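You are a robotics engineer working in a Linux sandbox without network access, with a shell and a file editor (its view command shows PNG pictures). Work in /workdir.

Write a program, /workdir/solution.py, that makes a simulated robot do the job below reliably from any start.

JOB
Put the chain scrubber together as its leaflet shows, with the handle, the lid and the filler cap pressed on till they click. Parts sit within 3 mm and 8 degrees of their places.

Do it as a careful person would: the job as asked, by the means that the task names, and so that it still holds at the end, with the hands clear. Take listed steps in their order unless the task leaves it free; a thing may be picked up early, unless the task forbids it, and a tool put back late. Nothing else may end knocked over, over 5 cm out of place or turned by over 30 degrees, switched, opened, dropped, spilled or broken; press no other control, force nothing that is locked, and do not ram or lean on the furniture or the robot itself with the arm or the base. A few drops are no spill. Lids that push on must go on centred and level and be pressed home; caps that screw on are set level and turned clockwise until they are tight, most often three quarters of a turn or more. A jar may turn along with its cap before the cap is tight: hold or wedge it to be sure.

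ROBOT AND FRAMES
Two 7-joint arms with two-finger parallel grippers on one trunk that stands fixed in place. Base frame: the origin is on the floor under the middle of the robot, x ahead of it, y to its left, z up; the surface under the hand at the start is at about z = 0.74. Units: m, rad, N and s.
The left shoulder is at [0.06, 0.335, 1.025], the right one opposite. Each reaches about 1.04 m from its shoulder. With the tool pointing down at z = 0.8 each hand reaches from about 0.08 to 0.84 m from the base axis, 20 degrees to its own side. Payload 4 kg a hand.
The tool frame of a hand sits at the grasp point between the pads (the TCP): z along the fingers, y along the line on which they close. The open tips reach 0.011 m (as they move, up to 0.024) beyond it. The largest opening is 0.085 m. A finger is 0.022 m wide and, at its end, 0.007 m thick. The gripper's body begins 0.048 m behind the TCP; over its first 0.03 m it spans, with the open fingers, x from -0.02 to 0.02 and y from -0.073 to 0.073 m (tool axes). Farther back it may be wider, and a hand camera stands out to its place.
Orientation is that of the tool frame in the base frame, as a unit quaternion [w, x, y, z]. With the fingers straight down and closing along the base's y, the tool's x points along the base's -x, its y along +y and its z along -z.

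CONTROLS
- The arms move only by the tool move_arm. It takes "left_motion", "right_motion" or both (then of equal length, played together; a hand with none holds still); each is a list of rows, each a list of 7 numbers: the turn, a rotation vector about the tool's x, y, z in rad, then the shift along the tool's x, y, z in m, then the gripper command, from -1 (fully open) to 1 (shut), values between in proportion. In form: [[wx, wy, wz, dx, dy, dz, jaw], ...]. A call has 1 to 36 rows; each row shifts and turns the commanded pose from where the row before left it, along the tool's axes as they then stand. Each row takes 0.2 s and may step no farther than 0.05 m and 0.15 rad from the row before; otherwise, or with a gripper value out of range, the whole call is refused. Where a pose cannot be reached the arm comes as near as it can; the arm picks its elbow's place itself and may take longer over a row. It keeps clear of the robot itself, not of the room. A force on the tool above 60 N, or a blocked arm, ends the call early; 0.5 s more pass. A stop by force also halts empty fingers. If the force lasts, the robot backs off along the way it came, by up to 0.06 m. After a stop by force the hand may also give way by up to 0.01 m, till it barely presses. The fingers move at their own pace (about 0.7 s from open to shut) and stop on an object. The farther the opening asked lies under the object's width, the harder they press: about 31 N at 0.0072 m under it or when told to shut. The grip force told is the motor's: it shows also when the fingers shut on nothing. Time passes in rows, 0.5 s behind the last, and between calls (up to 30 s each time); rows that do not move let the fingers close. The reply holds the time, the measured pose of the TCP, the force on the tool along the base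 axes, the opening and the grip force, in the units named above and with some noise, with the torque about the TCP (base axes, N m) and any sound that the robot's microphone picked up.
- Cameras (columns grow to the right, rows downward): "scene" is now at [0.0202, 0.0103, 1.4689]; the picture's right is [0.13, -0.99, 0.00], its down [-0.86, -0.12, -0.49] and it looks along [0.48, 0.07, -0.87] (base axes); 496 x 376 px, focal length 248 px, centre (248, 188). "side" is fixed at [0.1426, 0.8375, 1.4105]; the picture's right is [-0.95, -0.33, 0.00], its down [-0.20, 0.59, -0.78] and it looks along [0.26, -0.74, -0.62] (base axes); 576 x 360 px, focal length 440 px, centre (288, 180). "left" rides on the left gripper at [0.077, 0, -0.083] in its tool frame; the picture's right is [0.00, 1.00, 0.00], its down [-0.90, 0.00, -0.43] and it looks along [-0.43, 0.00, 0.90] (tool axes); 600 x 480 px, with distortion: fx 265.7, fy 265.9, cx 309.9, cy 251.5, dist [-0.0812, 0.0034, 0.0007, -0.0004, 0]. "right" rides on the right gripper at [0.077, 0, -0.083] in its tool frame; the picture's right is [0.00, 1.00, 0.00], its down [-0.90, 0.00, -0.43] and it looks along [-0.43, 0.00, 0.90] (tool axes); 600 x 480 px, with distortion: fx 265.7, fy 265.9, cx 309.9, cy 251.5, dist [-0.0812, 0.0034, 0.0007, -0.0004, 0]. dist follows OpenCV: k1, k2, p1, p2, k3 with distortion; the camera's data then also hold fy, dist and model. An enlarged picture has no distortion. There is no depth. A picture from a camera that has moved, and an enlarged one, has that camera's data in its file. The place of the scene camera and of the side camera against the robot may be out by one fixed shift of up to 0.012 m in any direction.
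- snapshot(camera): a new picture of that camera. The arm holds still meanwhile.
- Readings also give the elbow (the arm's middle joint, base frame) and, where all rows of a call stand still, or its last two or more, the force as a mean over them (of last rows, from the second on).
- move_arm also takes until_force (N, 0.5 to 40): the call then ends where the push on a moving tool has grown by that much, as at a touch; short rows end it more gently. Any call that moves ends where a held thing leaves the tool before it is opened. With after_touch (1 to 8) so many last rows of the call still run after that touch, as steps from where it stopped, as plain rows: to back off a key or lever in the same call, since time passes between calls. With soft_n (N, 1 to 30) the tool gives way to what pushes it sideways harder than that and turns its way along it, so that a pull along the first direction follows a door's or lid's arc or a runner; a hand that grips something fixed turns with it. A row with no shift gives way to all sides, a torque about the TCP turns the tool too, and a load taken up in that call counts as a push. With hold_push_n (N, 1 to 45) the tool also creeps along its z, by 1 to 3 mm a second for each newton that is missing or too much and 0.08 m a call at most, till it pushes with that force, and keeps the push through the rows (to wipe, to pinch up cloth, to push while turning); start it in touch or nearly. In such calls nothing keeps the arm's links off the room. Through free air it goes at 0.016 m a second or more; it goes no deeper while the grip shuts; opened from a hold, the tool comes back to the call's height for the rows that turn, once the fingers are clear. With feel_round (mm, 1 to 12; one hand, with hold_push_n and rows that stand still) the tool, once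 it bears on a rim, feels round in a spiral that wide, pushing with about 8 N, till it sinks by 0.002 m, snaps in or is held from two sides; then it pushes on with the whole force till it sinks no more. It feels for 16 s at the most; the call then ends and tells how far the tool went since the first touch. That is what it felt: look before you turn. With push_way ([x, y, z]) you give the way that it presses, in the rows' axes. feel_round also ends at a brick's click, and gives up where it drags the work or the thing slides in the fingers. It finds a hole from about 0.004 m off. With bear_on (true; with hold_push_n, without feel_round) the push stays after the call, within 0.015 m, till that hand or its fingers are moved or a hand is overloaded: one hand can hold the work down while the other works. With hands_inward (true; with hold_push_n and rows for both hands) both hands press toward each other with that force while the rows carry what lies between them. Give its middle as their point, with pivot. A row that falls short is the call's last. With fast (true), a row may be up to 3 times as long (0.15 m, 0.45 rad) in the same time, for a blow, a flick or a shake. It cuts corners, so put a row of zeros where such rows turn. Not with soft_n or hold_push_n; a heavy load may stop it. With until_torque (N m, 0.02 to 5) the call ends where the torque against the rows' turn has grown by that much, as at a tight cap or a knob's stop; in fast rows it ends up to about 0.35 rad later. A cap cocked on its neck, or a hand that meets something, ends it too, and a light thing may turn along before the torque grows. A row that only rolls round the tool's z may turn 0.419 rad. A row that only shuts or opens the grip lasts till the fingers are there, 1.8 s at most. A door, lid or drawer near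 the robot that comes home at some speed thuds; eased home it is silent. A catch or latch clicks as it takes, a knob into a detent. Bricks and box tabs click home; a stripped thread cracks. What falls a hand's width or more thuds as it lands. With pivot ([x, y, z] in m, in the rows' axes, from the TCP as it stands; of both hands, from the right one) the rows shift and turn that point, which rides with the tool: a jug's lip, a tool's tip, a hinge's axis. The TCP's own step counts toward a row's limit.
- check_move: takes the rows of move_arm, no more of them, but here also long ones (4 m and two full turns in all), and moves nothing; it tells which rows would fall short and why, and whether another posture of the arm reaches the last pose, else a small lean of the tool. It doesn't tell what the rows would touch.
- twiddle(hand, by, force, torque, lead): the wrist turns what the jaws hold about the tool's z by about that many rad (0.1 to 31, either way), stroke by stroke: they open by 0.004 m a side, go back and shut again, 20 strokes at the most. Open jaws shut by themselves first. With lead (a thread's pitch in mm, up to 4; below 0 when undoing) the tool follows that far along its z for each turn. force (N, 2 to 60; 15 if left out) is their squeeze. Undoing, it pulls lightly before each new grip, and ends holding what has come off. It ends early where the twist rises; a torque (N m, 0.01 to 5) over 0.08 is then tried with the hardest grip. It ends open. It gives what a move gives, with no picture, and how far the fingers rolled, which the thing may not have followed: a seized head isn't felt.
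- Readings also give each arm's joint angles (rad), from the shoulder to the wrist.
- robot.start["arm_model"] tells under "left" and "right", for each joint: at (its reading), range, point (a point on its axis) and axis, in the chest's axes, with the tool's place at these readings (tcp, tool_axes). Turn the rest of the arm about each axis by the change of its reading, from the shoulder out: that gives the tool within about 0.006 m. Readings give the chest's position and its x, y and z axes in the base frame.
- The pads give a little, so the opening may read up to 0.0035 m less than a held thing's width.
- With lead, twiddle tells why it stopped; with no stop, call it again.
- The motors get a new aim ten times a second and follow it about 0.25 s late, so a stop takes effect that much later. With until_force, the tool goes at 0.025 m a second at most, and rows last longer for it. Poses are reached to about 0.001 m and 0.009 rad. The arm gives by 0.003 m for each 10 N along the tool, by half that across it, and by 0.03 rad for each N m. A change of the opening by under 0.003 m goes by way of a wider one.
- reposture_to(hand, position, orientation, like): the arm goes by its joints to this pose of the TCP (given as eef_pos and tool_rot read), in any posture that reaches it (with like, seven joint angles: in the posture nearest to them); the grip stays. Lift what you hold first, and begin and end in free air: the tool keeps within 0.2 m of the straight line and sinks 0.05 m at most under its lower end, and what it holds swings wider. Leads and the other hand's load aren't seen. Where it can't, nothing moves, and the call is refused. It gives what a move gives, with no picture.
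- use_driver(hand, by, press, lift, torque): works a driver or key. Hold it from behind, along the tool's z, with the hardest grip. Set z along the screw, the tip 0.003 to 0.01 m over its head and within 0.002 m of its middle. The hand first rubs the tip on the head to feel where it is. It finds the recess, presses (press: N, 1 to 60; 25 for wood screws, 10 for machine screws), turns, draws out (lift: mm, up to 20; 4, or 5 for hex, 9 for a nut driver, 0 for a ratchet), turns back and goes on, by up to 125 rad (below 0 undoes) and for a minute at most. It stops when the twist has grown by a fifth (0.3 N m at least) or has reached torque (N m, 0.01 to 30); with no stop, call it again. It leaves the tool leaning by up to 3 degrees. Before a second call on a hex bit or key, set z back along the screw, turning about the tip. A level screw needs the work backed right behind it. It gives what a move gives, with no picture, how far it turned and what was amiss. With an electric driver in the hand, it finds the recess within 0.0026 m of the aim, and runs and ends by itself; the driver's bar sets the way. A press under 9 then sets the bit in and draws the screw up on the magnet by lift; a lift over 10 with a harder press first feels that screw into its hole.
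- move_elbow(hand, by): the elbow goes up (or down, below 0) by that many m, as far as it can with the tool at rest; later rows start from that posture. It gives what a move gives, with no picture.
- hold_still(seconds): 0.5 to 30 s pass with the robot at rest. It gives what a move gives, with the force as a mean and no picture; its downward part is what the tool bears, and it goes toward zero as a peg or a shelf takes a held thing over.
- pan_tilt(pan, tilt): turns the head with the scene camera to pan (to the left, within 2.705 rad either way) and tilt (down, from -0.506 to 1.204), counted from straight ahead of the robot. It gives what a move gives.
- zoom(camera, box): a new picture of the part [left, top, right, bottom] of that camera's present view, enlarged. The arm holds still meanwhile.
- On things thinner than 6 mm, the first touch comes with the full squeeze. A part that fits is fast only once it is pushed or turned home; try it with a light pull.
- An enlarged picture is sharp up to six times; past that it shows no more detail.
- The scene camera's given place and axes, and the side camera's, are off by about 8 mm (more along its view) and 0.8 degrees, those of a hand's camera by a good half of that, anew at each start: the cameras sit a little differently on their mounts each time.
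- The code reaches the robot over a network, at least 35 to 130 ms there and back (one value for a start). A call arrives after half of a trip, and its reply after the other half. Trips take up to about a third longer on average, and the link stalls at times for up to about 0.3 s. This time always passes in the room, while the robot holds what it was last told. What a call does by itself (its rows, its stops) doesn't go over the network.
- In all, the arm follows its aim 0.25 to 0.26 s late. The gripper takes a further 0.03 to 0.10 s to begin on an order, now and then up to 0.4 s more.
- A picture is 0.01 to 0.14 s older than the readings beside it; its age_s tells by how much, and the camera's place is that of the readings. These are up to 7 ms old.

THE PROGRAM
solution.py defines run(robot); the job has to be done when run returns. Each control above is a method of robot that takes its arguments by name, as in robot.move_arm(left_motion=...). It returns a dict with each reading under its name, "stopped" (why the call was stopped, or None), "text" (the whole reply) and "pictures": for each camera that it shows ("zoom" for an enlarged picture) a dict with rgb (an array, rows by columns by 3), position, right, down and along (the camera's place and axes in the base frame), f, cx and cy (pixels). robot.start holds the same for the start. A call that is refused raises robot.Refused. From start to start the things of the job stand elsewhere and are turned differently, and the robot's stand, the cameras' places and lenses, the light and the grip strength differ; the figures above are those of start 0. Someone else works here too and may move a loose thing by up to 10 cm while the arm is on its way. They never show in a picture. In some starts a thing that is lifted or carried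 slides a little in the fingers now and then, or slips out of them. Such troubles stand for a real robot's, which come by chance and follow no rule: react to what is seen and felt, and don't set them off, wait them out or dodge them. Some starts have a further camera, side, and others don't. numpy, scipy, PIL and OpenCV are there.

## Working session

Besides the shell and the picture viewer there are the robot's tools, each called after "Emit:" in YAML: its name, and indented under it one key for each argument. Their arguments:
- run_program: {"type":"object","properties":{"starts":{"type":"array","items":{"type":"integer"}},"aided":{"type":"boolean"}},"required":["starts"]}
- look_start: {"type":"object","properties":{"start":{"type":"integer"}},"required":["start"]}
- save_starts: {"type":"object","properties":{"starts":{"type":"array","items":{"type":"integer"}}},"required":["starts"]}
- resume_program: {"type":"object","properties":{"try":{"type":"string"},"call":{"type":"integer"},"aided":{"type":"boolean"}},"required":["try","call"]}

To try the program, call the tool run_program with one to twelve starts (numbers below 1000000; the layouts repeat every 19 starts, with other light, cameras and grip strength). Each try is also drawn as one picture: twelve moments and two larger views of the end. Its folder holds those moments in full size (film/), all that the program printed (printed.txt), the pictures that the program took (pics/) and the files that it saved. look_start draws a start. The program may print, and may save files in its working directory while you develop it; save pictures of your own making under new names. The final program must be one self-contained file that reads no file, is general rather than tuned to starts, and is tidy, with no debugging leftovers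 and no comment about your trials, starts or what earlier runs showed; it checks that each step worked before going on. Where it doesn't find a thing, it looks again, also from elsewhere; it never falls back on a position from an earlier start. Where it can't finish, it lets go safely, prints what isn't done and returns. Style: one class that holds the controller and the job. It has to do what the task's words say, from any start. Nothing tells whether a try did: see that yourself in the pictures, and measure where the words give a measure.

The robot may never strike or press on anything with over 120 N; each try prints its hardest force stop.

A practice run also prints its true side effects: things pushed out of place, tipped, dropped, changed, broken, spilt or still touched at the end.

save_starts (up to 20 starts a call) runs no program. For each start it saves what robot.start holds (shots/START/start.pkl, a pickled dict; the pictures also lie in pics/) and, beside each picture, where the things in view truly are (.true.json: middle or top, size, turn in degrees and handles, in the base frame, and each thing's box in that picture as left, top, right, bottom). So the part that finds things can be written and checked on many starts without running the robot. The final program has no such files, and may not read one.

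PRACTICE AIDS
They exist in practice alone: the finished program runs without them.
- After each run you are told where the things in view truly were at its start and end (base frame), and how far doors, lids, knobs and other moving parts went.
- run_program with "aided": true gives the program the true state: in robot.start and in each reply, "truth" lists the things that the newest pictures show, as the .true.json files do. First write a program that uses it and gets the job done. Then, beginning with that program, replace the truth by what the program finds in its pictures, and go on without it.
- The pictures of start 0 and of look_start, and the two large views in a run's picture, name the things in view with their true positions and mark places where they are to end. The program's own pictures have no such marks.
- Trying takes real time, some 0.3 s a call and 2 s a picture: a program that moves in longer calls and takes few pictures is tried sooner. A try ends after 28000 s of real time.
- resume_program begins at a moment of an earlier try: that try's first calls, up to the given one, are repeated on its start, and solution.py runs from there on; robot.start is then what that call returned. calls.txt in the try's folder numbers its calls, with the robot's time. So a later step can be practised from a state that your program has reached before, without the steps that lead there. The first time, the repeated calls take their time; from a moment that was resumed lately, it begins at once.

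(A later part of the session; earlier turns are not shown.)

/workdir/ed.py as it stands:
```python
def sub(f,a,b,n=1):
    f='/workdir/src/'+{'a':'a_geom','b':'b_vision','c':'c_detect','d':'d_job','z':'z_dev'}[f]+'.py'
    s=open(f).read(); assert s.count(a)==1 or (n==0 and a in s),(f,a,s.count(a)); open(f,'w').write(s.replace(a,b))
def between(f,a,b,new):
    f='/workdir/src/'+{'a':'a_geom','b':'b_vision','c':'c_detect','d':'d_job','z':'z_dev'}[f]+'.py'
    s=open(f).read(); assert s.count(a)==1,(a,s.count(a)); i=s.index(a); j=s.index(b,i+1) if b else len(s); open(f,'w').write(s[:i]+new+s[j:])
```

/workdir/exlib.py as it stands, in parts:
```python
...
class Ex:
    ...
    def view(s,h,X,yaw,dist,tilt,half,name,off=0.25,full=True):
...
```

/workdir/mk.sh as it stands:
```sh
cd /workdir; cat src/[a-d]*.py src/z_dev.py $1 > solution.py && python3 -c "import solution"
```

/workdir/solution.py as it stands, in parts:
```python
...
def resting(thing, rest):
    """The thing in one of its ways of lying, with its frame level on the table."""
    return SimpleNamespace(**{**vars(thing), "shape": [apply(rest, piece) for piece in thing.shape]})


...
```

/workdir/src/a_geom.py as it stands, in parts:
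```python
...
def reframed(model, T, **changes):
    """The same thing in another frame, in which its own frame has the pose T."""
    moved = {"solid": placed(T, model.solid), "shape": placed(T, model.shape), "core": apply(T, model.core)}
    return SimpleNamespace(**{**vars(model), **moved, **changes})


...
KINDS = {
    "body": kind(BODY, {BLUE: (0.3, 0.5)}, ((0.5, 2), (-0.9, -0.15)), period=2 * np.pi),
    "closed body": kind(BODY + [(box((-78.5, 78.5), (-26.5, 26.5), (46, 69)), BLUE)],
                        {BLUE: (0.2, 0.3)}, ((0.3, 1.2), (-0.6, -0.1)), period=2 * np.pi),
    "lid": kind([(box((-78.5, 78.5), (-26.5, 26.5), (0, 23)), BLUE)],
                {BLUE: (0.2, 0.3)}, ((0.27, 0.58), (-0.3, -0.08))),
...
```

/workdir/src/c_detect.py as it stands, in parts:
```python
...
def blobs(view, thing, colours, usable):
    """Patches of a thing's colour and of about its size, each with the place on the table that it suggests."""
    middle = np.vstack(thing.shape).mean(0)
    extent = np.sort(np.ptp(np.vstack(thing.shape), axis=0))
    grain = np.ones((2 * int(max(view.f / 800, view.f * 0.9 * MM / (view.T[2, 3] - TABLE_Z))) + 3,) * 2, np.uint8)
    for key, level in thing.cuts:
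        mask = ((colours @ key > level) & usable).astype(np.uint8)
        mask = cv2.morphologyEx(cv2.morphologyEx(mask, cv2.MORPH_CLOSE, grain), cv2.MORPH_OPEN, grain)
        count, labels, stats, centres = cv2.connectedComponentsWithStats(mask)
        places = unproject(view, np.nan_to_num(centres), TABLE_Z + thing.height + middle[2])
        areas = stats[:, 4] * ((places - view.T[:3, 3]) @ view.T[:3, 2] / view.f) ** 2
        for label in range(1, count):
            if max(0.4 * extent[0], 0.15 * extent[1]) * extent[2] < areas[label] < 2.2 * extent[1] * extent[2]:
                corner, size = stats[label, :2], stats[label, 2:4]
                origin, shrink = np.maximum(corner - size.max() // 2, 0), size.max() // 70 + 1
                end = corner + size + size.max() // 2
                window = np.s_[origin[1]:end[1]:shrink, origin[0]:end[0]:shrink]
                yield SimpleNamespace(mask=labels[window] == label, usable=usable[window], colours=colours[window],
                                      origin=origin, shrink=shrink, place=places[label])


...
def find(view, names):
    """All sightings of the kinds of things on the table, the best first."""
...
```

```bash
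cd /workdir && cat src/d_job.py
```

```text
# ---------------------------------------------------------------- the controller and the job

class Assembler:
    """Moves the arms, keeps track of the things on the table and works through the leaflet.

    A step that goes wrong raises RuntimeError; the table is then surveyed anew and the step tried again.
    """

    TRAVEL_Z = TABLE_Z + 0.15
    FINGER_ROOM = 0.016
    PARKED_JOINTS = np.array([-0.79, 0.27, 0, 1.58, 0, 1.29, 0])

    def __init__(self, robot):
        self.robot = robot
        self.readings = dict(robot.start)
        self.lens = dict(robot.start["pictures"])
        self.aim = {hand: self.tool(hand) for hand in HANDS}
        self.opening = dict.fromkeys(HANDS, FULL_GAP)
        self.given_mount = {hand: inv(self.tool(hand)) @ camera_pose(self.lens[hand]) for hand in HANDS}
        self.mount = {**self.given_mount, "scene": np.eye(4)}
        self.parked = set()
        self.things, self.boards, self.mistaken = [], [], []
        self.body = self.held = None
        self.clicked = False

    # ------------------------------------------------------------ moving

    def call(self, control, **arguments):
        reply = getattr(self.robot, control)(**arguments)
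        self.readings.update(reply)
        self.clicked |= any(sound in str(reply.get("heard")) for sound in ("snap", "click"))
        return reply

    def tool(self, hand):
        w, x, y, z = self.readings[f"{hand}_tool_rot"]
        return pose(self.readings[f"{hand}_eef_pos"], Rotation.from_quat((x, y, z, w)).as_rotvec())

    def gap(self, hand):
        return self.readings[f"{hand}_finger_gap"]

    def height_over(self, hand, target):
        return self.tool(hand)[2, 3] - target[2, 3]

    def follow(self, hand, poses, **options):
        """Plays poses as rows and returns why the hand was stopped, if it was."""
        jaw = float(np.clip(1 - 2 * self.opening[hand] / FULL_GAP, -1, 1))
        self.parked.discard(hand)
        for first in range(0, len(poses), 36):
            start, part = self.aim[hand], poses[first:first + 36]
            steps = [inv(before) @ after for before, after in zip([start, *part], part)]
            rows = [[*turn_of(step).tolist(), *step[:3, 3].tolist(), jaw] for step in steps]
            stopped = self.call("move_arm", **{f"{hand}_motion": rows}, **options)["stopped"]
            self.aim[hand] = self.tool(hand) if stopped else part[-1]
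            if stopped:
                return stopped
        return None

    def move(self, hand, *poses):
        """Moves through free air along the poses, and comes to rest."""
        stopped = self.follow(hand, [*poses, poses[-1], poses[-1]])
        miss = inv(poses[-1]) @ self.tool(hand)
        if stopped or norm(miss[:3, 3]) > 0.012 or norm(turn_of(miss)) > 0.06:
            self.aim[hand] = self.tool(hand)
            raise RuntimeError(f"the {hand} hand did not arrive ({stopped or 'out of reach'})")
        self.aim[hand] = self.aim[hand] @ pose(turn=0.05 * turn_of(miss))

    def go(self, hand, target, stride=0.03):
        self.move(hand, *line(self.aim[hand], target, stride=stride))

    def creep(self, hand, target, force=4.0, stride=0.002):
        """Moves slowly in a straight line, and returns whether a touch ended the move."""
        way = target[:3, 3] - self.aim[hand][:3, 3]
        way /= norm(way) + 1e-9
        stopped = self.follow(hand, line(self.aim[hand], target, stride=stride), until_force=force)
        miss = self.tool(hand)[:3, 3] - target[:3, 3]
        # The arm scatters about its aim, so one reading corrects the aim that is kept here only in part.
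        self.aim[hand] = shifted(target, way * (way @ miss) if stopped else miss * (0.2, 0.2, 0.4))
        return bool(stopped)

    def grip(self, hand, opening):
        self.opening[hand] = opening
        self.follow(hand, [self.aim[hand]])

    def obstacles(self, but=()):
        """The face planes of the leaflets, of the wall behind them and of boxes round the things on the table."""
        corners = [apply(board, LEAFLET) for board in self.boards]
        for thing in self.things:
            if not any(thing is other for other in (*but, self.held)):
                points = np.vstack(KINDS[thing.name].solid)
                corners.append(apply(thing.T, list(itertools.product(*zip(points.min(0), points.max(0))))))
        wall = max((board[0, 3] for board in self.boards), default=1) + LEAFLET[:, 0].max()
        return [ConvexHull(points).equations for points in corners] + [np.array([[-1, 0, 0, wall]])]

    def travel(self, hand, target):
        """Goes up, across and down to a pose, at the lowest height that is clear of everything."""
        here = self.aim[hand]
        # Turn the way round that keeps the last joint within its range.
        spin = (bearing(hand, target) - bearing(hand, here)
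                - SIDE[hand] * (wrist_angle(hand, target) - self.readings[f"{hand}_joint angles"][6]))
        spin += wrap(heading(target) - heading(here) - spin)
        points, obstacles = gripper_points(round(max(self.gap(hand), self.opening[hand]), 3)), self.obstacles()
        if self.held:
            points = np.vstack([points, apply(self.held.in_hand, surface_points(KINDS[self.held.name].solid))])
        routes = []
        for rise, back in itertools.product((0, 0.07, 0.14, 0.21), (0, 0.06)):
            height = max(self.TRAVEL_Z + rise, min(here[2, 3], target[2, 3]))
            start, end = (raised(T, max(height - T[2, 3], 0)) for T in (here, target))
            first, last = (shifted(T, (-back, 0, 0)) for T in (start, end))
            across = line(first, last, spin)
            room = min((clearance(apply(T, points), obstacles) for T in across), default=1)
            routes.append((room, line(here, start) + line(start, first) + across + line(last, end) + line(end, target)))
            if room > 0.025:
                break
        self.move(hand, *max(routes, key=lambda route: route[0])[1], target)

    def park(self, hand):
        """Takes a hand out of the way, and brings its elbow back up if that has wandered."""
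        if hand in self.parked:
            return
        rest = tool_down((0.35, 0.625 * SIDE[hand], TABLE_Z + 0.3), np.pi + SIDE[hand] * np.pi / 4)
        self.travel(hand, rest)
        if abs(self.readings[f"{hand}_joint angles"] - self.PARKED_JOINTS).max() > 0.6:
            x, y, z, w = Rotation.from_matrix(rest[:3, :3]).as_quat().tolist()
            self.call("reposture_to", hand=hand, position=rest[:3, 3].tolist(), orientation=[w, x, y, z],
                      like=self.PARKED_JOINTS.tolist())
            self.aim[hand] = rest
        self.parked.add(hand)

    def make_room_for(self, hand):
        self.park("left" if hand == "right" else "right")

    def hover(self, hand, target):
        """Travels to a pose to look from, or as near it as the leaflets allow."""
        obstacles = self.obstacles(but=self.things)
        while clearance(apply(target, gripper_points(round(self.opening[hand], 3))), obstacles) < 0.025:
            target = shifted(target, (-0.01, 0, 0.005))
        self.travel(hand, target)

    # ------------------------------------------------------------ seeing

    def zoom(self, camera, T, points, margin):
        """An enlarged picture of the points from a camera that stands at the pose T."""
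        lens = self.lens[camera]
        local = apply(inv(T), points)
        flat, border = np.clip(local[:, :2] / local[:, 2:], -1.3, 1.3), margin / local[:, 2].mean()
        flat *= 1 + lens.get("dist", [0])[0] * (flat ** 2).sum(1, keepdims=True)
        size = np.array(lens["rgb"].shape[1::-1])
        half = size * np.clip(((np.ptp(flat, axis=0) / 2 + border) * lens["f"] / size).max(), 1 / 12, 0.45)
        middle = np.clip((flat.min(0) + flat.max(0)) / 2 * lens["f"] + (lens["cx"], lens["cy"]), half, size - half)
        frame = np.r_[middle - half, middle + half].round().astype(int).tolist()
        return self.call("zoom", camera=camera, box=frame)["pictures"]["zoom"]

    def look(self, hand, thing, margin):
        """A view of a thing and its surroundings from a hand's camera."""
        points = apply(thing.T, np.vstack(KINDS[thing.name].solid))
        picture = self.zoom(hand, self.tool(hand) @ self.mount[hand], points, margin)
        # The picture tells the hand's turn more finely than the readings do.
        tool = camera_pose(picture) @ inv(self.given_mount[hand])
        tool[:3, 3] = self.tool(hand)[:3, 3]
        view = make_view(picture, tool @ self.mount[hand])
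        view.carrier, view.covers = tool, placed(tool, np.split(np.vstack(finger_shape(self.gap(hand))), 2))
        if self.held and self.held is not thing:
            view.covers += placed(tool @ self.held.in_hand, KINDS[self.held.name].solid)
        return view

    def overview(self):
        """Parks the hands, finds the leaflets and returns a detailed view of the table from the head."""
        for hand in HANDS:
            self.park(hand)
        picture = self.call("snapshot", camera="scene")["pictures"]["scene"]
        T = camera_pose(picture) @ self.mount["scene"]
        spots = itertools.product((0.31, 0.54), (-0.3, 0.05, 0.4), [TABLE_Z])
        view = mosaic([make_view(self.zoom("scene", T, [spot], 0.2), T) for spot in spots])
        view.carrier, view.wide = camera_pose(picture), make_view(picture, T)
        view.table = table_colour(view, (0.4, 0.1), (0.1, 0.35))
        self.find_boards(view)
        return view

    def find_boards(self, view):
        self.boards = find_leaflets(view.wide)
        view.covers = [apply(board, LEAFLET) for board in self.boards]

    def sightings(self, view, name):
        """Where a kind of thing seems to lie loose on the table, the likeliest place first."""
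        def loose(seen):
            in_body = name in HANDLING and (abs((inv(self.body.T) @ seen.T)[:2, 3]) < (0.078, 0.026)).all()
            return seen.T[0, 3] > 0.19 and not in_body

        def doubt(seen):
            misses = sum(name == other.name and distance(seen.T, other.T) < 0.015 for other in self.mistaken)
            remoteness = max(norm(seen.T[:2, 3] - (0.4, 0.05)) - 0.5, 0)
            return 0.2 * misses + remoteness - seen.score

        return sorted(filter(loose, find(view, name, view.table, view.covers)), key=doubt)

    def take_stock(self, view):
        """Renews the list of loose things from a view of the whole table."""
        self.things = [thing for thing in self.things if thing is self.body or thing.seat is not None]
        wanted = [step.name for step in STEPS[len(self.things) - 1:]] + ["stand", "tray"]
        for name in dict.fromkeys(wanted):
            self.things += self.sightings(view, name)[:wanted.count(name)]

    def set_pose(self, thing, T):
        thing.T = T
        for other in self.things:
            if other.seat is not None:
                other.T = self.body.T @ other.seat

    def survey(self):
        view = self.overview()
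        for seen in self.sightings(view, self.body.name)[:1]:
            if distance(seen.T, self.body.T) > 0.008:
                self.set_pose(self.body, nearest_alike(seen.T, self.body.T, np.pi))
        self.take_stock(view)

    def sight(self, hand, thing):
        """Looks for a thing around its last known place; returns the view and how far the thing has moved."""
        view = self.look(hand, thing, 0.1)
        view.covers += [apply(board, LEAFLET * (0.3, 1, 0.3)) for board in self.boards]
        view.table = table_colour(view, thing.T[:2, 3], (0.12, 0.12))
        seen = [seen for seen in self.sightings(view, thing.name) if distance(seen.T, thing.T) < 0.13]
        self.note("sight", view, thing, seen)
        if not seen:
            self.mistaken.append(SimpleNamespace(name=thing.name, T=thing.T))
            raise RuntimeError(f"the {thing.name} is not where it was")
        best = max(seen, key=lambda item: item.score - 4 * distance(item.T, thing.T))
        moved = distance(best.T, thing.T)
        self.set_pose(thing, nearest_alike(best.T, thing.T, min(KINDS[thing.name].period, np.pi)))
        return moved

    def measure(self, hand, thing, search=0.003):
        """Measures a thing that is about where it is thought to be, and returns whether it was there."""
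        view, model = self.look(hand, thing, 3 * search), KINDS[thing.name]
        found = fit(view, model, thing.T, (search, search, 0, 0, 0, 0.1 if model.period else 0), search, view.covers)
        self.note("measure", view, thing, [found])
        if found.quality > 0.45:
            self.set_pose(thing, found.T)
        return found.quality > 0.45

    def holds(self, hand):
        return bool(self.held) and self.gap(hand) > self.opening[hand] + 0.003

    def measure_held(self, hand):
        """Measures where the held part sits in the fingers; it may have slid, above all downward."""
        thing = self.held
        if not self.holds(hand):
            raise RuntimeError(f"the {thing.name} has slipped out")
        thing.T = self.tool(hand) @ thing.in_hand
        view = self.look(hand, thing, 0.01)
        model = resting(KINDS[thing.name], thing.in_hand)
        fits = [fit(view, model, raised(view.carrier, -slide), (0.0003, 0.001, 0.002, 0, 0, 0), 0.0015, view.covers,
                    keyed=False) for slide in (0, 0.003, 0.006)]
        found = max(fits, key=lambda item: item.quality - 15 * distance(item.T, view.carrier))
        found.T = found.T @ thing.in_hand
        self.note("held", view, thing, [found])
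        if found.quality > 0.5:
            thing.in_hand = inv(view.carrier) @ found.T

    def calibrate(self, hand):
        """Finds how the camera really sits on a hand, by looking at the body from several sides."""
        model, sightings, agreement = KINDS["body"], [], 0
        way = np.sign(SIDE[hand] * self.readings[f"{hand}_joint angles"][6])
        self.make_room_for(hand)
        for turn, height, aside in ((-2, 0.19, 0), (-1, 0.115, 0), (0, 0.17, 0.05), (1, 0.115, 0), (2, 0.14, -0.05)):
            yaw = bearing(hand, self.body.T) + np.pi + way * turn
            self.hover(hand, tool_down((*self.body.T[:2, 3], TABLE_Z + height), yaw) @ pose((0, aside, 0)))
            if not sightings:
                self.sight(hand, self.body)
            view = self.look(hand, self.body, 0.012)
            found, flipped = (fit(view, model, self.body.T @ at(yaw=flip), (0.005, 0.005, 0.005, 0.01, 0.01, 0.02),
                                  0.006 if len(sightings) > 1 else 0.014, view.covers) for flip in (0, np.pi))
            self.note("calib", view, self.body, [found, flipped])
            if found.quality < 0.55:
                raise RuntimeError("the body was lost from sight")
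            agreement += found.quality - flipped.quality
            sightings.append((view, found))
            self.mount[hand], self.body.T = solve_mount(sightings, self.given_mount[hand], self.body.T, 0.1)
        if agreement < 0:
            self.body.T = self.body.T @ at(yaw=np.pi)

    def prepare(self):
        """Finds the body, calibrates all cameras on it and takes stock of the parts."""
        self.call("pan_tilt", pan=0.25, tilt=1.05)
        view = self.overview()
        self.things = self.sightings(view, "body")[:1]
        if not self.things:
            raise RuntimeError("the body is not to be seen")
        self.body = self.things[0]
        for hand in HANDS:
            self.calibrate(hand)
        view = self.overview()
        for seen in self.sightings(view, "body")[:1]:
            found = fit(view, KINDS["body"], nearest_alike(seen.T, self.body.T, np.pi), [0.02] * 5 + [0.05], 0.005)
            self.mount["scene"] = solve_mount([(view, found)], np.eye(4), self.body.T, 0)[0]
            view.T = view.wide.T = view.carrier @ self.mount["scene"]
        self.find_boards(view)
        self.take_stock(view)

    # ------------------------------------------------------------ the job

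    def plan(self, thing, step):
        """Chooses the hand and its pose on the part, and of the part's like poses the one that suits them."""
        model, how = KINDS[thing.name], step.how
        points = gripper_points(round(how.width + self.FINGER_ROOM, 3))
        around_part, around_seat = self.obstacles(but=[thing]), self.obstacles(but=self.things)
        options = []
        for hand, roll, lean in itertools.product(HANDS, like_turns(min(model.period, np.pi)), (0, -0.23, 0.23)):
            grasp = leaning(how.tool @ at(yaw=roll), how.width, lean)
            beside_wall = abs(step.seat[1, 3]) > 0.023
            if lean and beside_wall and grasp[1, 2] * step.seat[1, 3] > 0:
                continue
            put = self.body.T @ step.seat @ grasp
            cost = awkwardness(hand, put, points, around_seat) + 0.7 * (hand in self.parked) + 8 * bool(lean)
            for turn in like_turns(model.period):
                T = thing.T @ at(yaw=turn)
                spin = abs(wrist_angle(hand, put) - wrist_angle(hand, T @ grasp))
                options.append((cost + awkwardness(hand, T @ grasp, points, around_part) + 0.3 * spin, hand, T, grasp))
        cost, hand, thing.T, grasp = min(options, key=lambda option: option[0])
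        print("plan", thing.name, round(cost, 2), hand, round(grasp[2, 0], 2), thing.T[:2, 3].round(3))
        return hand, grasp

    def tell_ends(self, hand, thing):
        """Looks at the handle from the side, where its thin tongue can be told from its thick leg."""
        poses = [self.aim[hand] @ pose((0, aside, 0)) for aside in (-0.13, 0.13)]
        self.hover(hand, min(poses, key=lambda T: awkwardness(hand, T, gripper_points(FULL_GAP), self.obstacles())))
        view, model = self.look(hand, thing, 0.01), KINDS[thing.name]
        fits = [fit(view, model, thing.T @ at(yaw=flip), (0.002, 0.002, 0, 0, 0, 0.03), 0.002, view.covers)
                for flip in (0, np.pi)]
        self.note("ends", view, thing, fits)
        thing.T = max(fits, key=lambda found: found.quality).T

    def approach(self, thing, step):
        """Brings a hand close over a part, following the part if it has been moved."""
        ends_known = False
        for _ in range(5):
            hand, grasp = self.plan(thing, step)
            self.make_room_for(hand)
            self.opening[hand] = FULL_GAP
            self.hover(hand, raised(thing.T @ grasp, 0.09))
            if not self.measure(hand, thing, 0.005):
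                self.sight(hand, thing)
                ends_known = False
            elif thing.name == "handle" and not ends_known:
                self.tell_ends(hand, thing)
                ends_known = True
            else:
                self.opening[hand] = step.how.width + self.FINGER_ROOM
                self.travel(hand, raised(thing.T @ grasp, 0.03))
                if self.measure(hand, thing):
                    return hand, grasp
        raise RuntimeError(f"the {thing.name} could not be measured")

    def pick(self, hand, thing, grasp):
        how = HANDLING[thing.name]
        self.go(hand, raised(thing.T @ grasp, 0.022))
        if self.creep(hand, raised(thing.T @ grasp, 0.004), 5, 0.004) or self.creep(hand, thing.T @ grasp, 5):
            raise RuntimeError(f"the fingers met something on their way to the {thing.name}")
        self.grip(hand, how.width + 0.003)
        self.grip(hand, how.width - 0.008)
        self.trace(hand, "gripped", thing.T @ grasp)
        if abs(self.gap(hand) - how.width) > 0.003:
            raise RuntimeError(f"the {thing.name} is not in the fingers")
        miss = inv(self.tool(hand)) @ thing.T @ grasp
        self.held, thing.in_hand = thing, shifted(inv(grasp), miss[:3, 3] * (1, 0, 1))
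        thing.origin = thing.T
        self.go(hand, raised(self.aim[hand], 0.06), stride=0.015)
        self.measure_held(hand)

    def measure_body(self, hand, vantage):
        """Measures the body from a tool pose that is given in the body's frame, following it if it was moved."""
        for _ in range(3):
            self.hover(hand, self.body.T @ vantage)
            if self.measure(hand, self.body):
                return
            self.hover(hand, raised(self.aim[hand], 0.1))
            self.sight(hand, self.body)
        raise RuntimeError("the body could not be measured")

    def lead_in(self, hand, step):
        """Lowers the held part into its guides, measuring anew and shifting a little whenever it catches."""
        thing, how = self.held, step.how
        over_seat = raised(step.seat @ inv(thing.in_hand), max(0.09 - step.seat[2, 3], 0.035))
        # The lid would hide the body, so that is measured from the side.
        vantages = [raised(over_seat, 0.025) @ pose((0, aside, 0)) for aside in (-0.09, 0.09)]
        vantage = over_seat if thing.name != "lid" else min(vantages, key=lambda T: (self.body.T @ T)[0, 3])
        for nudge in ((0, 0), (0, 0), (0.8, 0), (-0.8, 0), (0, 0.8), (0, -0.8)):
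            self.measure_body(hand, vantage)
            self.measure_held(hand)
            target = self.body.T @ at(*nudge) @ step.seat @ inv(thing.in_hand)
            self.go(hand, raised(target, how.entry + 0.02))
            heights = (how.entry + 0.01, how.entry + 0.003, how.drop or -0.003)
            touched = any(self.creep(hand, raised(target, height)) for height in heights)
            self.trace(hand, f"lowered {touched}", target)
            too_high = self.height_over(hand, target) > (how.drop + 0.0015 if how.drop else 0.004)
            if not (touched and too_high and self.holds(hand)):
                return
            self.go(hand, raised(target, how.entry + 0.02), stride=0.008)
        raise RuntimeError(f"the {thing.name} does not go in")

    def release(self, hand):
        self.grip(hand, min(self.gap(hand) + 0.006, FULL_GAP))
        self.held = None
        self.go(hand, raised(self.aim[hand], 0.025), stride=0.01)

    def press_home(self, hand, step):
        """Presses on a part with shut fingers until it stands at its height and, if it has a catch, has clicked."""
        presses = [step.press @ at(yaw=roll) for roll in like_turns(np.pi)]
        press = min(presses, key=lambda T: awkwardness(hand, self.body.T @ T, gripper_points(FULL_GAP),
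                                                       self.obstacles(but=self.things))
                    + abs(wrist_angle(hand, self.body.T @ T) - wrist_angle(hand, self.aim[hand])))
        for force, along in ((25, 0), (38, 0), (30, 55), (30, -55), (38, 0)):
            self.opening[hand] = FULL_GAP
            self.measure_body(hand, raised(press, self.TRAVEL_Z - TABLE_Z - press[2, 3]))
            target = self.body.T @ at(along if step.name == "lid" else 0) @ press
            self.grip(hand, 0)
            self.go(hand, raised(target, step.how.entry + 0.012))
            loose = step.how.click and not self.clicked
            touched = self.creep(hand, raised(target, 0.004), 3, 0.004) or self.creep(hand, raised(target, -0.006), 3)
            if touched and loose:
                self.creep(hand, raised(self.aim[hand], -0.025), force)
            self.trace(hand, f"pressed {step.name} {self.clicked}", target)
            height = self.height_over(hand, target)
            self.go(hand, raised(self.aim[hand], 0.03), stride=0.015)
            if not touched:
                raise RuntimeError(f"the {step.name} is not in its seat")
            if abs(height) < 0.0022 and (self.clicked or not loose):
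                return
        raise RuntimeError(f"the {step.name} does not go home")

    def install(self, step):
        loose = [thing for thing in self.things if thing.name == step.name and thing.seat is None]
        if not loose:
            raise RuntimeError(f"the {step.name} is not to be seen")
        thing = loose[0]
        hand, grasp = self.approach(thing, step)
        self.pick(hand, thing, grasp)
        self.clicked = False
        self.lead_in(hand, step)
        if step.how.click and not self.clicked:
            self.creep(hand, raised(self.aim[hand], -0.015), 20)
        self.release(hand)
        thing.T = self.body.T @ step.seat
        if step.name == "lid":
            self.body.name = "closed body"
        self.press_home(hand, step)
        thing.seat = step.seat

    def let_go(self):
        """Sets a part that is still held back where it was taken from, and takes the hands away."""
        for hand in HANDS:
            if hand not in self.parked:
                if self.holds(hand):
                    origin = self.held.origin @ inv(self.held.in_hand)
                    self.travel(hand, raised(origin, 0.03))
                    self.creep(hand, raised(origin, -0.003), 3)
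                self.release(hand)
                self.park(hand)

    def run(self):
        for hand in HANDS:
            x, _, z = self.aim[hand][:3, 3]
            self.go(hand, shifted(self.aim[hand], (min(0.4 - x, -0.01), 0, max(TABLE_Z + 0.29 - z, 0))))
        for _ in range(3):
            try:
                self.prepare()
                break
            except RuntimeError as trouble:
                print("TROUBLE", trouble)
        for step in STEPS:
            for _ in range(3):
                try:
                    self.install(step)
                    break
                except RuntimeError as trouble:
                    print("TROUBLE", trouble)
                    self.let_go()
                    self.survey()
            else:
                print("not done")
                break
        self.let_go()


def run(robot):
    Assembler(robot).run()
```

```bash
cd /workdir && cat src/z_dev.py; cat t9.py; cat x2.py; cat x3.py; cat show.sh; cat sv.py
```

```text
import pickle, traceback, builtins
from PIL import Image
np.set_printoptions(suppress=True, linewidth=200)
NAMES = {'scrubber body': 'body', 'scrubber lid': 'lid', 'scrap tray': 'tray', 'brush stand': 'stand', 'wiper pad': 'pad', 'brush wheel': 'wheel', 'guide roller': 'roller', 'scrubber handle': 'handle', 'swarf magnet': 'magnet', 'filler cap': 'cap', 'side brush': 'brush'}
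def mid_of(n):
    P = np.vstack(KINDS[n].solid); mid = (P.min(0) + P.max(0)) / 2
    if n == 'stand': mid[2] = 0.0145
    return mid
LINES = []
def print(*a):
    LINES.append(f"{Dev.count} " + ' '.join(map(str, a))); open('trace.txt', 'a').write(LINES[-1] + '\n')

class Dev(Assembler):
    count = 0; log = []; truth = []; known = {}
    def call(self, control, **a):
        before = self.readings.get(a.get('hand', '') + '_joint angles')
        r = super().call(control, **a); Dev.count += 1
        if r.get('truth') and r.get('pictures'): self.truth = r['truth']
        if r.get('pictures'): self.lastpic = list(r['pictures'].values())[0]
        if control == 'reposture_to': print('REPOSTURE', a['hand'], before)
        if r.get('heard'): print('HEARD', r['heard'])
        if r['stopped'] and 'as much as was asked' not in r['stopped']: print('STOP', r['stopped'])
        for h in HANDS:
            if norm(r.get(h + '_ft_force', 0)) > 12: print('FORCE', h, r[h + '_ft_force'])
        return r
    def versus(self, name, T):
        name = name.replace('closed ', ''); ts = [t for t in self.truth if NAMES.get(t['name']) == part_of(name)]; c = apply(T, mid_of(name))
        if not ts: return ''
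        t = min(ts, key=lambda t: norm(c - t['centre'])); per = np.degrees(KINDS[name].period)
        return f"| {((c - t['centre']) / MM).round(1)} {(np.degrees(heading(T)) - t['yaw'] + per / 2) % per - per / 2 if per else 0:.1f} tilt {t['tilt']}"
    def note(self, what, view, thing, fits):
        o = [f"q{getattr(f, 'quality', getattr(f, 'score', 0)):.2f} d{((f.T[:3, 3] - thing.T[:3, 3]) / MM).round(1)}" + (f" {f.tint.round(2)}" if hasattr(f, 'tint') else '') for f in fits[:3]]
        print(what, thing.name, *o, self.versus(thing.name, fits[0].T if fits else thing.T))
        name = f"{self.count:03d}_{what}_{thing.name.split()[0]}"
        Image.fromarray(self.lastpic['rgb']).save(name + '.png')
        self.log.append(dict(name=name, kind=thing.name, view={k: v for k, v in vars(view).items() if k != 'rgb'}, T=fits[0].T if fits else thing.T, guess=thing.T, hidden=view.covers, truth=self.truth, body=self.body.T, in_hand=getattr(thing, 'in_hand', None)))
    def take_stock(self, view):
        super().take_stock(view); name = f"{self.count:03d}_stock"
        if self.truth: self.call('snapshot', camera='scene')
        print('stock', *[f"{t.name} {t.score:.2f} {self.versus(t.name, t.T)};" for t in self.things if t.seat is None])
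        Image.fromarray(view.rgb.astype(np.uint8)).save(name + '.png')
        self.log.append(dict(name=name, kind='stock', view={k: v for k, v in vars(view).items() if k not in ('rgb', 'wide')}, truth=self.truth, body=self.body.T))
    def trace(self, hand, what, ref):
        d = self.tool(hand)[:3, 3] - ref[:3, 3]
        print(f"  {what[:50]} d {(d / MM).round(1)} F {self.readings[hand + '_ft_force']} gap {self.gap(hand)} q2,3,7 {[self.readings[hand + '_joint angles'][k] for k in (1, 2, 6)]} ({wrist_angle(hand, self.tool(hand)):.2f}) t {self.readings['time_s']}")

def verdict(d):
    return 'steps ' + str(sum(t.seat is not None for t in d.things))

def run(robot):
    d = Dev(robot)
    try: d.run()
    except Exception: builtins.print(traceback.format_exc()[-900:])
    if d.truth: builtins.print(verdict(d))
    pickle.dump(d.log, open('log.pkl', 'wb'))
    builtins.print('\n'.join([l[:130] for l in LINES if any(w in l for w in ('TROUBLE', 'STOP', 'ot done'))][:8]))
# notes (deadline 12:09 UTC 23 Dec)
Leaflet order: 1 body; 2 wiper pad (yellow, end compartment); 3 two side brushes on pins; 4 two brush wheels (slots); 5 guide roller (end slot);
6 magnet into side pocket; 7 handle into opposite socket (click); 8 lid (click; hole near the middle); 9 filler cap into lid hole (click)
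mont.py out ncols scale files... makes a montage. shots/0..18 = saved starts with truth.
exec(open('/workdir/t6.py').read())
def cen(s): return apply(s.T,middle_of(np.vstack(KINDS[s.name].solid)))
ls=list(logs('fallen','019_*'))[int(sys.argv[1])::2]; ims=[]
for k in sys.argv[2:]:
    for l in ls:
        t=truth_of(l)
        if l.kind!=k or not t: continue
        v=getview(l); v.table=[m for m in logs('fallen',l.run.split('/')[-1]) if m.name<=l.name][-1-int(sys.argv[1])].view['table']
        S=[s for s in find(v,[n for n in KINDS if part_of(n)==k]) if norm(cen(s)-t['centre'])<0.03]; im=bright(v,0.8)
        print(l.id,t['tilt'],round(t['centre'][2]*1e3-740),*([S[0].name,round(S[0].score,2),((cen(S[0])-t['centre'])/MM).round()] if S else [k,'NONE']),end=' | ')
        if S: draw(v,KINDS[S[0].name].solid,S[0].T,(),im)
        u=np.clip(project(v,np.array(t['centre'])).astype(int),100,(500,380)); ims.append(im[u[1]-100:u[1]+100,u[0]-100:u[0]+100] if sys.argv[1]=='0' else cv2.resize(im[40:440,100:500],(200,200),interpolation=cv2.INTER_AREA))
    print()
tile(ims,8,'v/a.png')

def run(robot):
    d = Dev(robot); rng = np.random.default_rng(int(abs(robot.start['left_eef_pos'][1]) * 1e4))
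    try:
        for hand in HANDS:
            x, _, z = d.aim[hand][:3, 3]
            d.go(hand, shifted(d.aim[hand], (min(0.4 - x, -0.01), 0, max(TABLE_Z + 0.29 - z, 0))))
        d.prepare()
        for thing in [t for t in d.things if t.name in HANDLING][::-1]:
            try:
                step = [s for s in STEPS if s.name == thing.name][0]
                hand, grasp = d.approach(thing, step); d.pick(hand, thing, grasp)
                far = rng.random() < 0.5; way = d.body.T[:3, 3] - thing.origin[:3, 3]; way[2] = 0
                d.go(hand, shifted(d.aim[hand], way * 0.25 * far + (0, 0, 0.04 * far)) @ pose(turn=(*rng.uniform(-0.25, 0.25, 2), 0)))
                d.grip(hand, d.gap(hand) + 0.003); d.held = None; d.go(hand, raised(d.aim[hand], 0.03))
            except RuntimeError as e: print('TROUBLE', e); d.let_go()
        d.take_stock(d.overview()); truth = d.truth
        for t in truth:
            n = NAMES.get(t['name'])
            if n not in HANDLING or t['centre'][2] < 0.7: continue
            builtins.print(n, t['tilt'], round(t['centre'][2] - 0.74, 3), end='; ')
            thing = SimpleNamespace(name=n, T=pose(t['centre']) @ pose(-middle_of(n)), seat=None)
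            hand = 'left' if t['centre'][1] > 0 else 'right'; d.make_room_for(hand); d.opening[hand] = FULL_GAP
            for h, turn, margin in ((0.13, rng.uniform(-2, -0.5), 0.1), (0.12, rng.uniform(0.5, 2), 0.03)):
                try:
                    d.hover(hand, tool_down((*t['centre'][:2], TABLE_Z + h), bearing(hand, thing.T) + np.pi + turn))
                    v = d.look(hand, thing, margin); v.table = table_colour(v, thing.T[:2, 3], (0.12, 0.12)); d.note('fallen', v, thing, [])
                except RuntimeError as e: print('TROUBLE', e)
        d.let_go()
    except Exception: builtins.print(traceback.format_exc()[-900:])
    pickle.dump(d.log, open('log.pkl', 'wb'))

def run(robot):
    d = Dev.__new__(Dev); d.robot = robot; d.readings = dict(robot.start); d.clicked = False; d.parked = set()
    d.aim = {h: d.tool(h) for h in HANDS}; d.opening = {'left': 0.04}; h = 'left'; T = raised(d.aim[h], -0.03 - 0.009)
    d.go(h, raised(T, 0.031)); d.creep(h, raised(T, 0.004), 5, 0.004); d.creep(h, T, 5); d.grip(h, 0.027); d.grip(h, 0)
    try: d.go(h, raised(T, 0.06), stride=0.015); d.go(h, shifted(T, (0.02, -0.1, 0.11)))
    except RuntimeError as e: builtins.print(e)
    builtins.print(d.gap(h), d.tool(h)[:3, 3] - T[:3, 3], d.readings['left_gripper_force'])
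# show.sh run pattern : trace lines from 'plan <pattern>' to the next other plan
awk -v p="plan $2" '/ plan /{on=index($0,p)>0} on' runs/$1/trace.txt | cut -c1-150
# sv.py ncols scale run:name ... : draws guess (red) and fit (green)
exec(open('/workdir/dev.py').read())
ims=[]; cache={}
for a in sys.argv[3:]:
    r,ns=a.split(':'); L=cache.setdefault(r,loadrun('/workdir/runs/'+r.replace('s','_start')))
    for n in ns.split(','):
        l=[l for k,l in L.items() if k.startswith(n.zfill(3))][0]; v=getview(l); im=bright(v,0.7)
        if l.kind!='stock':
            draw(v,KINDS[l.kind].shape,l.guess,l.hidden,im,(255,0,0)); draw(v,KINDS[l.kind].shape,l.T,l.hidden,im)
        cv2.putText(im,r+' '+l.name,(5,20),0,0.6,(255,0,255),2); ims.append(im)
tile(ims,int(sys.argv[1]),'/workdir/v/a.png',float(sys.argv[2]))
```

```bash
cd /workdir && cat dev.py t6.py t7.py; ls runs | tr '\n' ' '
```

```text
import glob, pickle, json, sys
from PIL import Image
for _f in sorted(glob.glob('/workdir/src/[a-c]*.py')): exec(compile(open(_f).read(),_f,'exec'))
np.set_printoptions(suppress=True,linewidth=200)
def loadlog(run):
    L={}
    for l in pickle.load(open(run+'/log.pkl','rb')):
        l['cam']['rgb']=np.array(Image.open(f"{run}/{l['name']}.png").convert('RGB')); L[l['name']]=l
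    return L
def draw(view,shape,T,hidden=(),im=None,col=(0,255,0)):
    if im is None: im=np.clip(view.rgb,0,255).astype(np.uint8).copy()
    P,N,_=outline(view,shape,T,hidden)
    for u in project(view,apply(T,P)): cv2.circle(im,(int(round(u[0]*8)),int(round(u[1]*8))),5,col,-1,cv2.LINE_AA,3)
    return im
def tile(ims,n,out,sc=1):
    ims=[cv2.resize(i,None,fx=sc,fy=sc,interpolation=cv2.INTER_AREA) for i in ims]
    h=max(i.shape[0] for i in ims);w=max(i.shape[1] for i in ims); W=np.zeros((h*((len(ims)+n-1)//n),w*n,3),np.uint8)
    for k,i in enumerate(ims): W[k//n*h:k//n*h+i.shape[0],k%n*w:k%n*w+i.shape[1]]=i
    Image.fromarray(W).save(out)

NAMES={'scrubber body':'body','scrubber lid':'lid','scrap tray':'tray','brush stand':'stand','wiper pad':'pad','brush wheel':'wheel','guide roller':'roller','scrubber handle':'handle','swarf magnet':'magnet','filler cap':'cap','side brush':'brush','leaflet':'leaflet'}
def report(name,S,truth):
    ts=[t for t in truth if NAMES.get(t['name'])==name]; o=[]
    for s in S:
        if not ts: o.append(f'?{s.score:.2f}'); continue
        t=min(ts,key=lambda t:norm(s.T[:2,3]-t['centre'][:2])); d=(s.T[:2,3]-t['centre'][:2])*1e3; per=np.degrees(KINDS[name].period)
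        dy=(np.degrees(heading(s.T))-t['yaw']+per/2)%per-per/2 if per else 0
        o.append(f"{'FALSE' if norm(d)>30 else ''}[{s.score:.2f} {d[0]:.0f},{d[1]:.0f},{dy:.0f}d]")
    return name+' '+' '.join(o)+(' MISSING' if len(S)<len(ts) else '')

def loadrun(run):
    L={}
    for l in pickle.load(open(run+'/log.pkl','rb')):
        l=SimpleNamespace(**l); l.run=run; L[l.name]=l
    return L
def getview(l):
    v=SimpleNamespace(**l.view); v.rgb=cv2.GaussianBlur(np.asarray(Image.open(f"{l.run}/{l.name}.png").convert('RGB'),np.float32),(0,0),1.0); return v
def bright(v,g=0.6): return (255*(np.clip(v.rgb,0,255)/255)**g).astype(np.uint8)

def fulltruth(start):
    out=[]
    for f in sorted(glob.glob(f'/workdir/shots/{start%19}/pics/*.true.json')):
        for t in json.load(open(f))['things']:
            if not any(u['name']==t['name'] and norm(np.subtract(u['centre'],t['centre']))<0.005 for u in out): out.append(t)
    return out
def surveys():
    for run in sorted(glob.glob('/workdir/runs/008_*'))+sorted(glob.glob('/workdir/runs/012_*')):
        s=int(run.split('start')[1])
        if '008' in run: V={k:make_view(l['cam'],camera_pose(l['cam'])) for k,l in loadlog(run).items()}
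        else: V={k:getview(l) for k,l in loadrun(run).items()}
        yield s,V['wide'],mosaic([V[f't{i}'] for i in range(6)]),fulltruth(s)
def true_pose(t):
    n = NAMES[t['name']]; P = np.vstack(KINDS[n].solid); mid = (P.min(0) + P.max(0)) / 2
    if n == 'stand': mid[2] = 0.0145
    return pose(t['centre'], (0, 0, np.radians(t['yaw']))) @ pose(-mid)
AREA=np.array(list(itertools.product(np.arange(0.3,0.5,0.01),np.arange(-0.25,0.45,0.01),[TABLE_Z])))
exec(open('/workdir/dev.py').read())
from collections import defaultdict
def logs(what,pat='01[57]_*'):
    for run in sorted(glob.glob('/workdir/runs/'+pat)):
        for k,l in loadrun(run).items():
            if f'_{what}' in k: l.id=run.split('/')[-1].replace('_start','s')+':'+k[:3]; yield l
def truth_of(l,T=None):
    T=l.guess if T is None else T
    ts=[t for t in l.truth if NAMES.get(t['name'])==l.kind.split()[-1]]
    return min(ts,key=lambda t:norm(true_pose(t)[:3,3]-T[:3,3])) if ts else None
if __name__=='__main__' and sys.argv[0].endswith('t6.py'):
    R=defaultdict(list)
    for l in logs('held'):
        t=truth_of(l)
        if not t: continue
        v=getview(l); Tt=true_pose(t); row=[(Tt[2,3]-l.guess[2,3])/MM]
        for mode in (0,1):
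            m=resting(KINDS[l.kind],l.in_hand)
            if mode: m.keys=m.keys*0
            fs=[fit(v,m,raised(v.carrier,-s),(0.0003,0.001,0.002,0,0,0),0.0015,v.covers) for s in (0,0.003,0.006)]
            f=max(fs,key=lambda i:i.quality-10*distance(i.T,v.carrier)); T=f.T@l.in_hand
            row+=[f.quality,(T[2,3]-Tt[2,3])/MM]
        R[l.kind].append(row)
        if abs(row[0])>2.2: print('slide',l.id,l.kind,np.round(row,2))
    for k,r in R.items():
        r=np.array(r); print(k,len(r),*[f"| q {r[:,a].min():.2f}/{np.median(r[:,a]):.2f} err {r[:,a+1].min():.1f}..{r[:,a+1].max():.1f}" for a in (1,3)])
exec(open('/workdir/t6.py').read())
R=defaultdict(list); F=defaultdict(list)
import time; t0=time.time()
for l in logs('sight',sys.argv[1]):
    v=getview(l)
    for n in (sys.argv[2:] or [l.kind]):
        ts=[true_pose(t) for t in l.truth if NAMES.get(t['name'])==n.split()[-1]]
        S=[s for s in find(v,n,v.table,v.covers) if distance(s.T,l.guess)<0.13]
        loose=lambda T: n.endswith('body') or not (abs((inv(l.body)@T)[:2,3])<(0.078,0.04)).all()
        for T in ts:
            P=project(v,apply(T,np.vstack(KINDS[n].solid)))
            if distance(T,l.guess)<0.11 and loose(T) and in_picture(v,P).all() and not silhouette(v,v.covers,v.rgb.shape[:2])[P[:,1].astype(int),P[:,0].astype(int)].any():
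                m=[s.score for s in S if distance(s.T,T)<0.008]; R[n].append((round(max(m,default=0),2),l.id))
        for s in S:
            if all(distance(s.T,T)>0.008 for T in ts) and loose(s.T): F[n].append((round(s.score,2),l.id))
for n in R: print(n,len(R[n]),'med',np.median([r[0] for r in R[n]]),'low',*[f'{a}@{b}' for a,b in sorted(R[n])[:4]],'\n    false',len(F[n]),*[f'{a}@{b}' for a,b in sorted(F[n])[::-1][:4]])
print(time.time()-t0)
002_start11 003_start11 004_start11 005_start11 006_start11 007_start11 008_start1 008_start13 008_start17 008_start3 008_start5 008_start7 009_start1 010_start1 011_start1 012_start19 012_start21 012_start23 012_start25 012_start27 012_start28 012_start29 012_start31 012_start33 012_start34 012_start35 012_start37 013_start1 014_start1 015_start1 015_start2 015_start3 016_start3 017_start0 017_start2 017_start3 017_start4 017_start5 017_start6 017_start7 017_start8 018_start10 018_start12 018_start14 018_start15 018_start16 018_start9 019_start1 019_start13 019_start17 019_start18 019_start4 020_start10 
```

```bash
cd /workdir && python3 - <<'E'
exec(open('ed.py').read())
sub('c','''    for key, level in thing.cuts:
        mask = ((colours @ key > level) & usable).astype(np.uint8)''','''    for key, level in [(key, level) for key, levels in thing.cuts.items() for level in levels]:
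        mask = ((colours @ np.float32(key) > level) & usable).astype(np.uint8)''')
sub('d','find(view, name, view.table, view.covers)','find(view, [name])')
sub('d','model = resting(KINDS[thing.name], thing.in_hand)','model = reframed(KINDS[thing.name], thing.in_hand)')
sub('d','for slide in (0, 0.003, 0.006)]','for slide in np.arange(0, 0.013, 0.003)]')
E
sh mk.sh; time python3 t9.py 0 wheel roller brush cap magnet pad handle
```

```text
019s1:205 108 18 wheel NONE | 019s1:210 141 27 wheel astray 0.55 [-0. -1. -1.] | 019s13:210 90 23 wheel astray 0.65 [ 0.  0. -2.] | 019s17:202 90 17 wheel astray 0.7 [ 0.  1. -2.] | 019s18:204 90 17 wheel astray 0.73 [ 0.  1. -3.] | 019s18:208 75 27 wheel astray 0.64 [ 1.  0. -2.] | 019s4:201 75 27 wheel astray 0.61 [-0.  1. -2.] | 019s4:205 100 28 wheel astray 0.6 [-0.  1. -1.] | 
019s1:214 90 8 roller astray 0.66 [-1.  2. -5.] | 019s13:214 90 25 roller astray 0.66 [-0.  3. -8.] | 019s17:206 90 8 roller astray 0.47 [-0.  2. -4.] | 019s18:213 90 8 roller astray 0.5 [-1.  2. -6.] | 019s4:209 133 21 roller astray 0.59 [  0.   5. -12.] | 
019s1:218 0 10 brush 0.97 [1. 0. 0.] | 019s13:218 90 9 brush on its side 0.62 [-0.  0.  0.] | 019s13:222 90 9 brush on its side 0.68 [-1. -0.  0.] | 019s17:210 0 10 brush 0.91 [ 0. -1.  0.] | 019s17:214 0 10 brush 0.95 [ 0. -0.  0.] | 019s18:218 90 9 brush on its side 0.86 [0. 0. 0.] | 019s4:213 0 10 brush 0.91 [-0. -0.  0.] | 019s4:217 90 9 brush on its side 0.63 [-1. -0.  0.] | 
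019s1:240 90 9 cap on its side 0.63 [-0.  0. -0.] | 019s13:243 90 9 cap on its side 0.7 [-1. -1. -0.] | 019s17:235 90 9 cap on its side 0.76 [-0. -0. -0.] | 019s4:240 90 9 cap on its side 0.77 [ 0.  1. -0.] | 
019s1:226 90 5 magnet on its side 0.75 [-0.  0.  0.] | 019s13:230 90 5 magnet on its side 0.78 [-0. -0.  0.] | 019s17:222 0 11 magnet 0.78 [-1. -0.  0.] | 019s18:227 0 11 magnet 0.78 [ 0. -0.  0.] | 019s4:225 0 11 magnet 0.82 [-1. -0.  0.] | 
019s1:222 90 18 pad on its end 0.93 [-1. -0.  0.] | 019s13:226 0 14 pad 0.94 [-0.  0.  0.] | 019s17:218 90 10 pad on its side 0.94 [0. 0. 0.] | 019s18:223 0 14 pad 0.82 [-0.  0.  0.] | 019s4:221 0 14 pad 0.91 [-0. -0.  0.] | 
019s1:232 90 10 handle on its right 0.61 [-0.  1.  0.] | 019s13:235 178 22 handle NONE | 019s17:227 77 25 handle on its right 0.41 [ -5.   6. -15.] | 019s18:231 90 10 handle on its back 0.43 [12.  6. 10.] | 019s4:231 180 20 handle NONE | 
real	0m14.792s
user	0m14.839s
sys	0m0.229s
```

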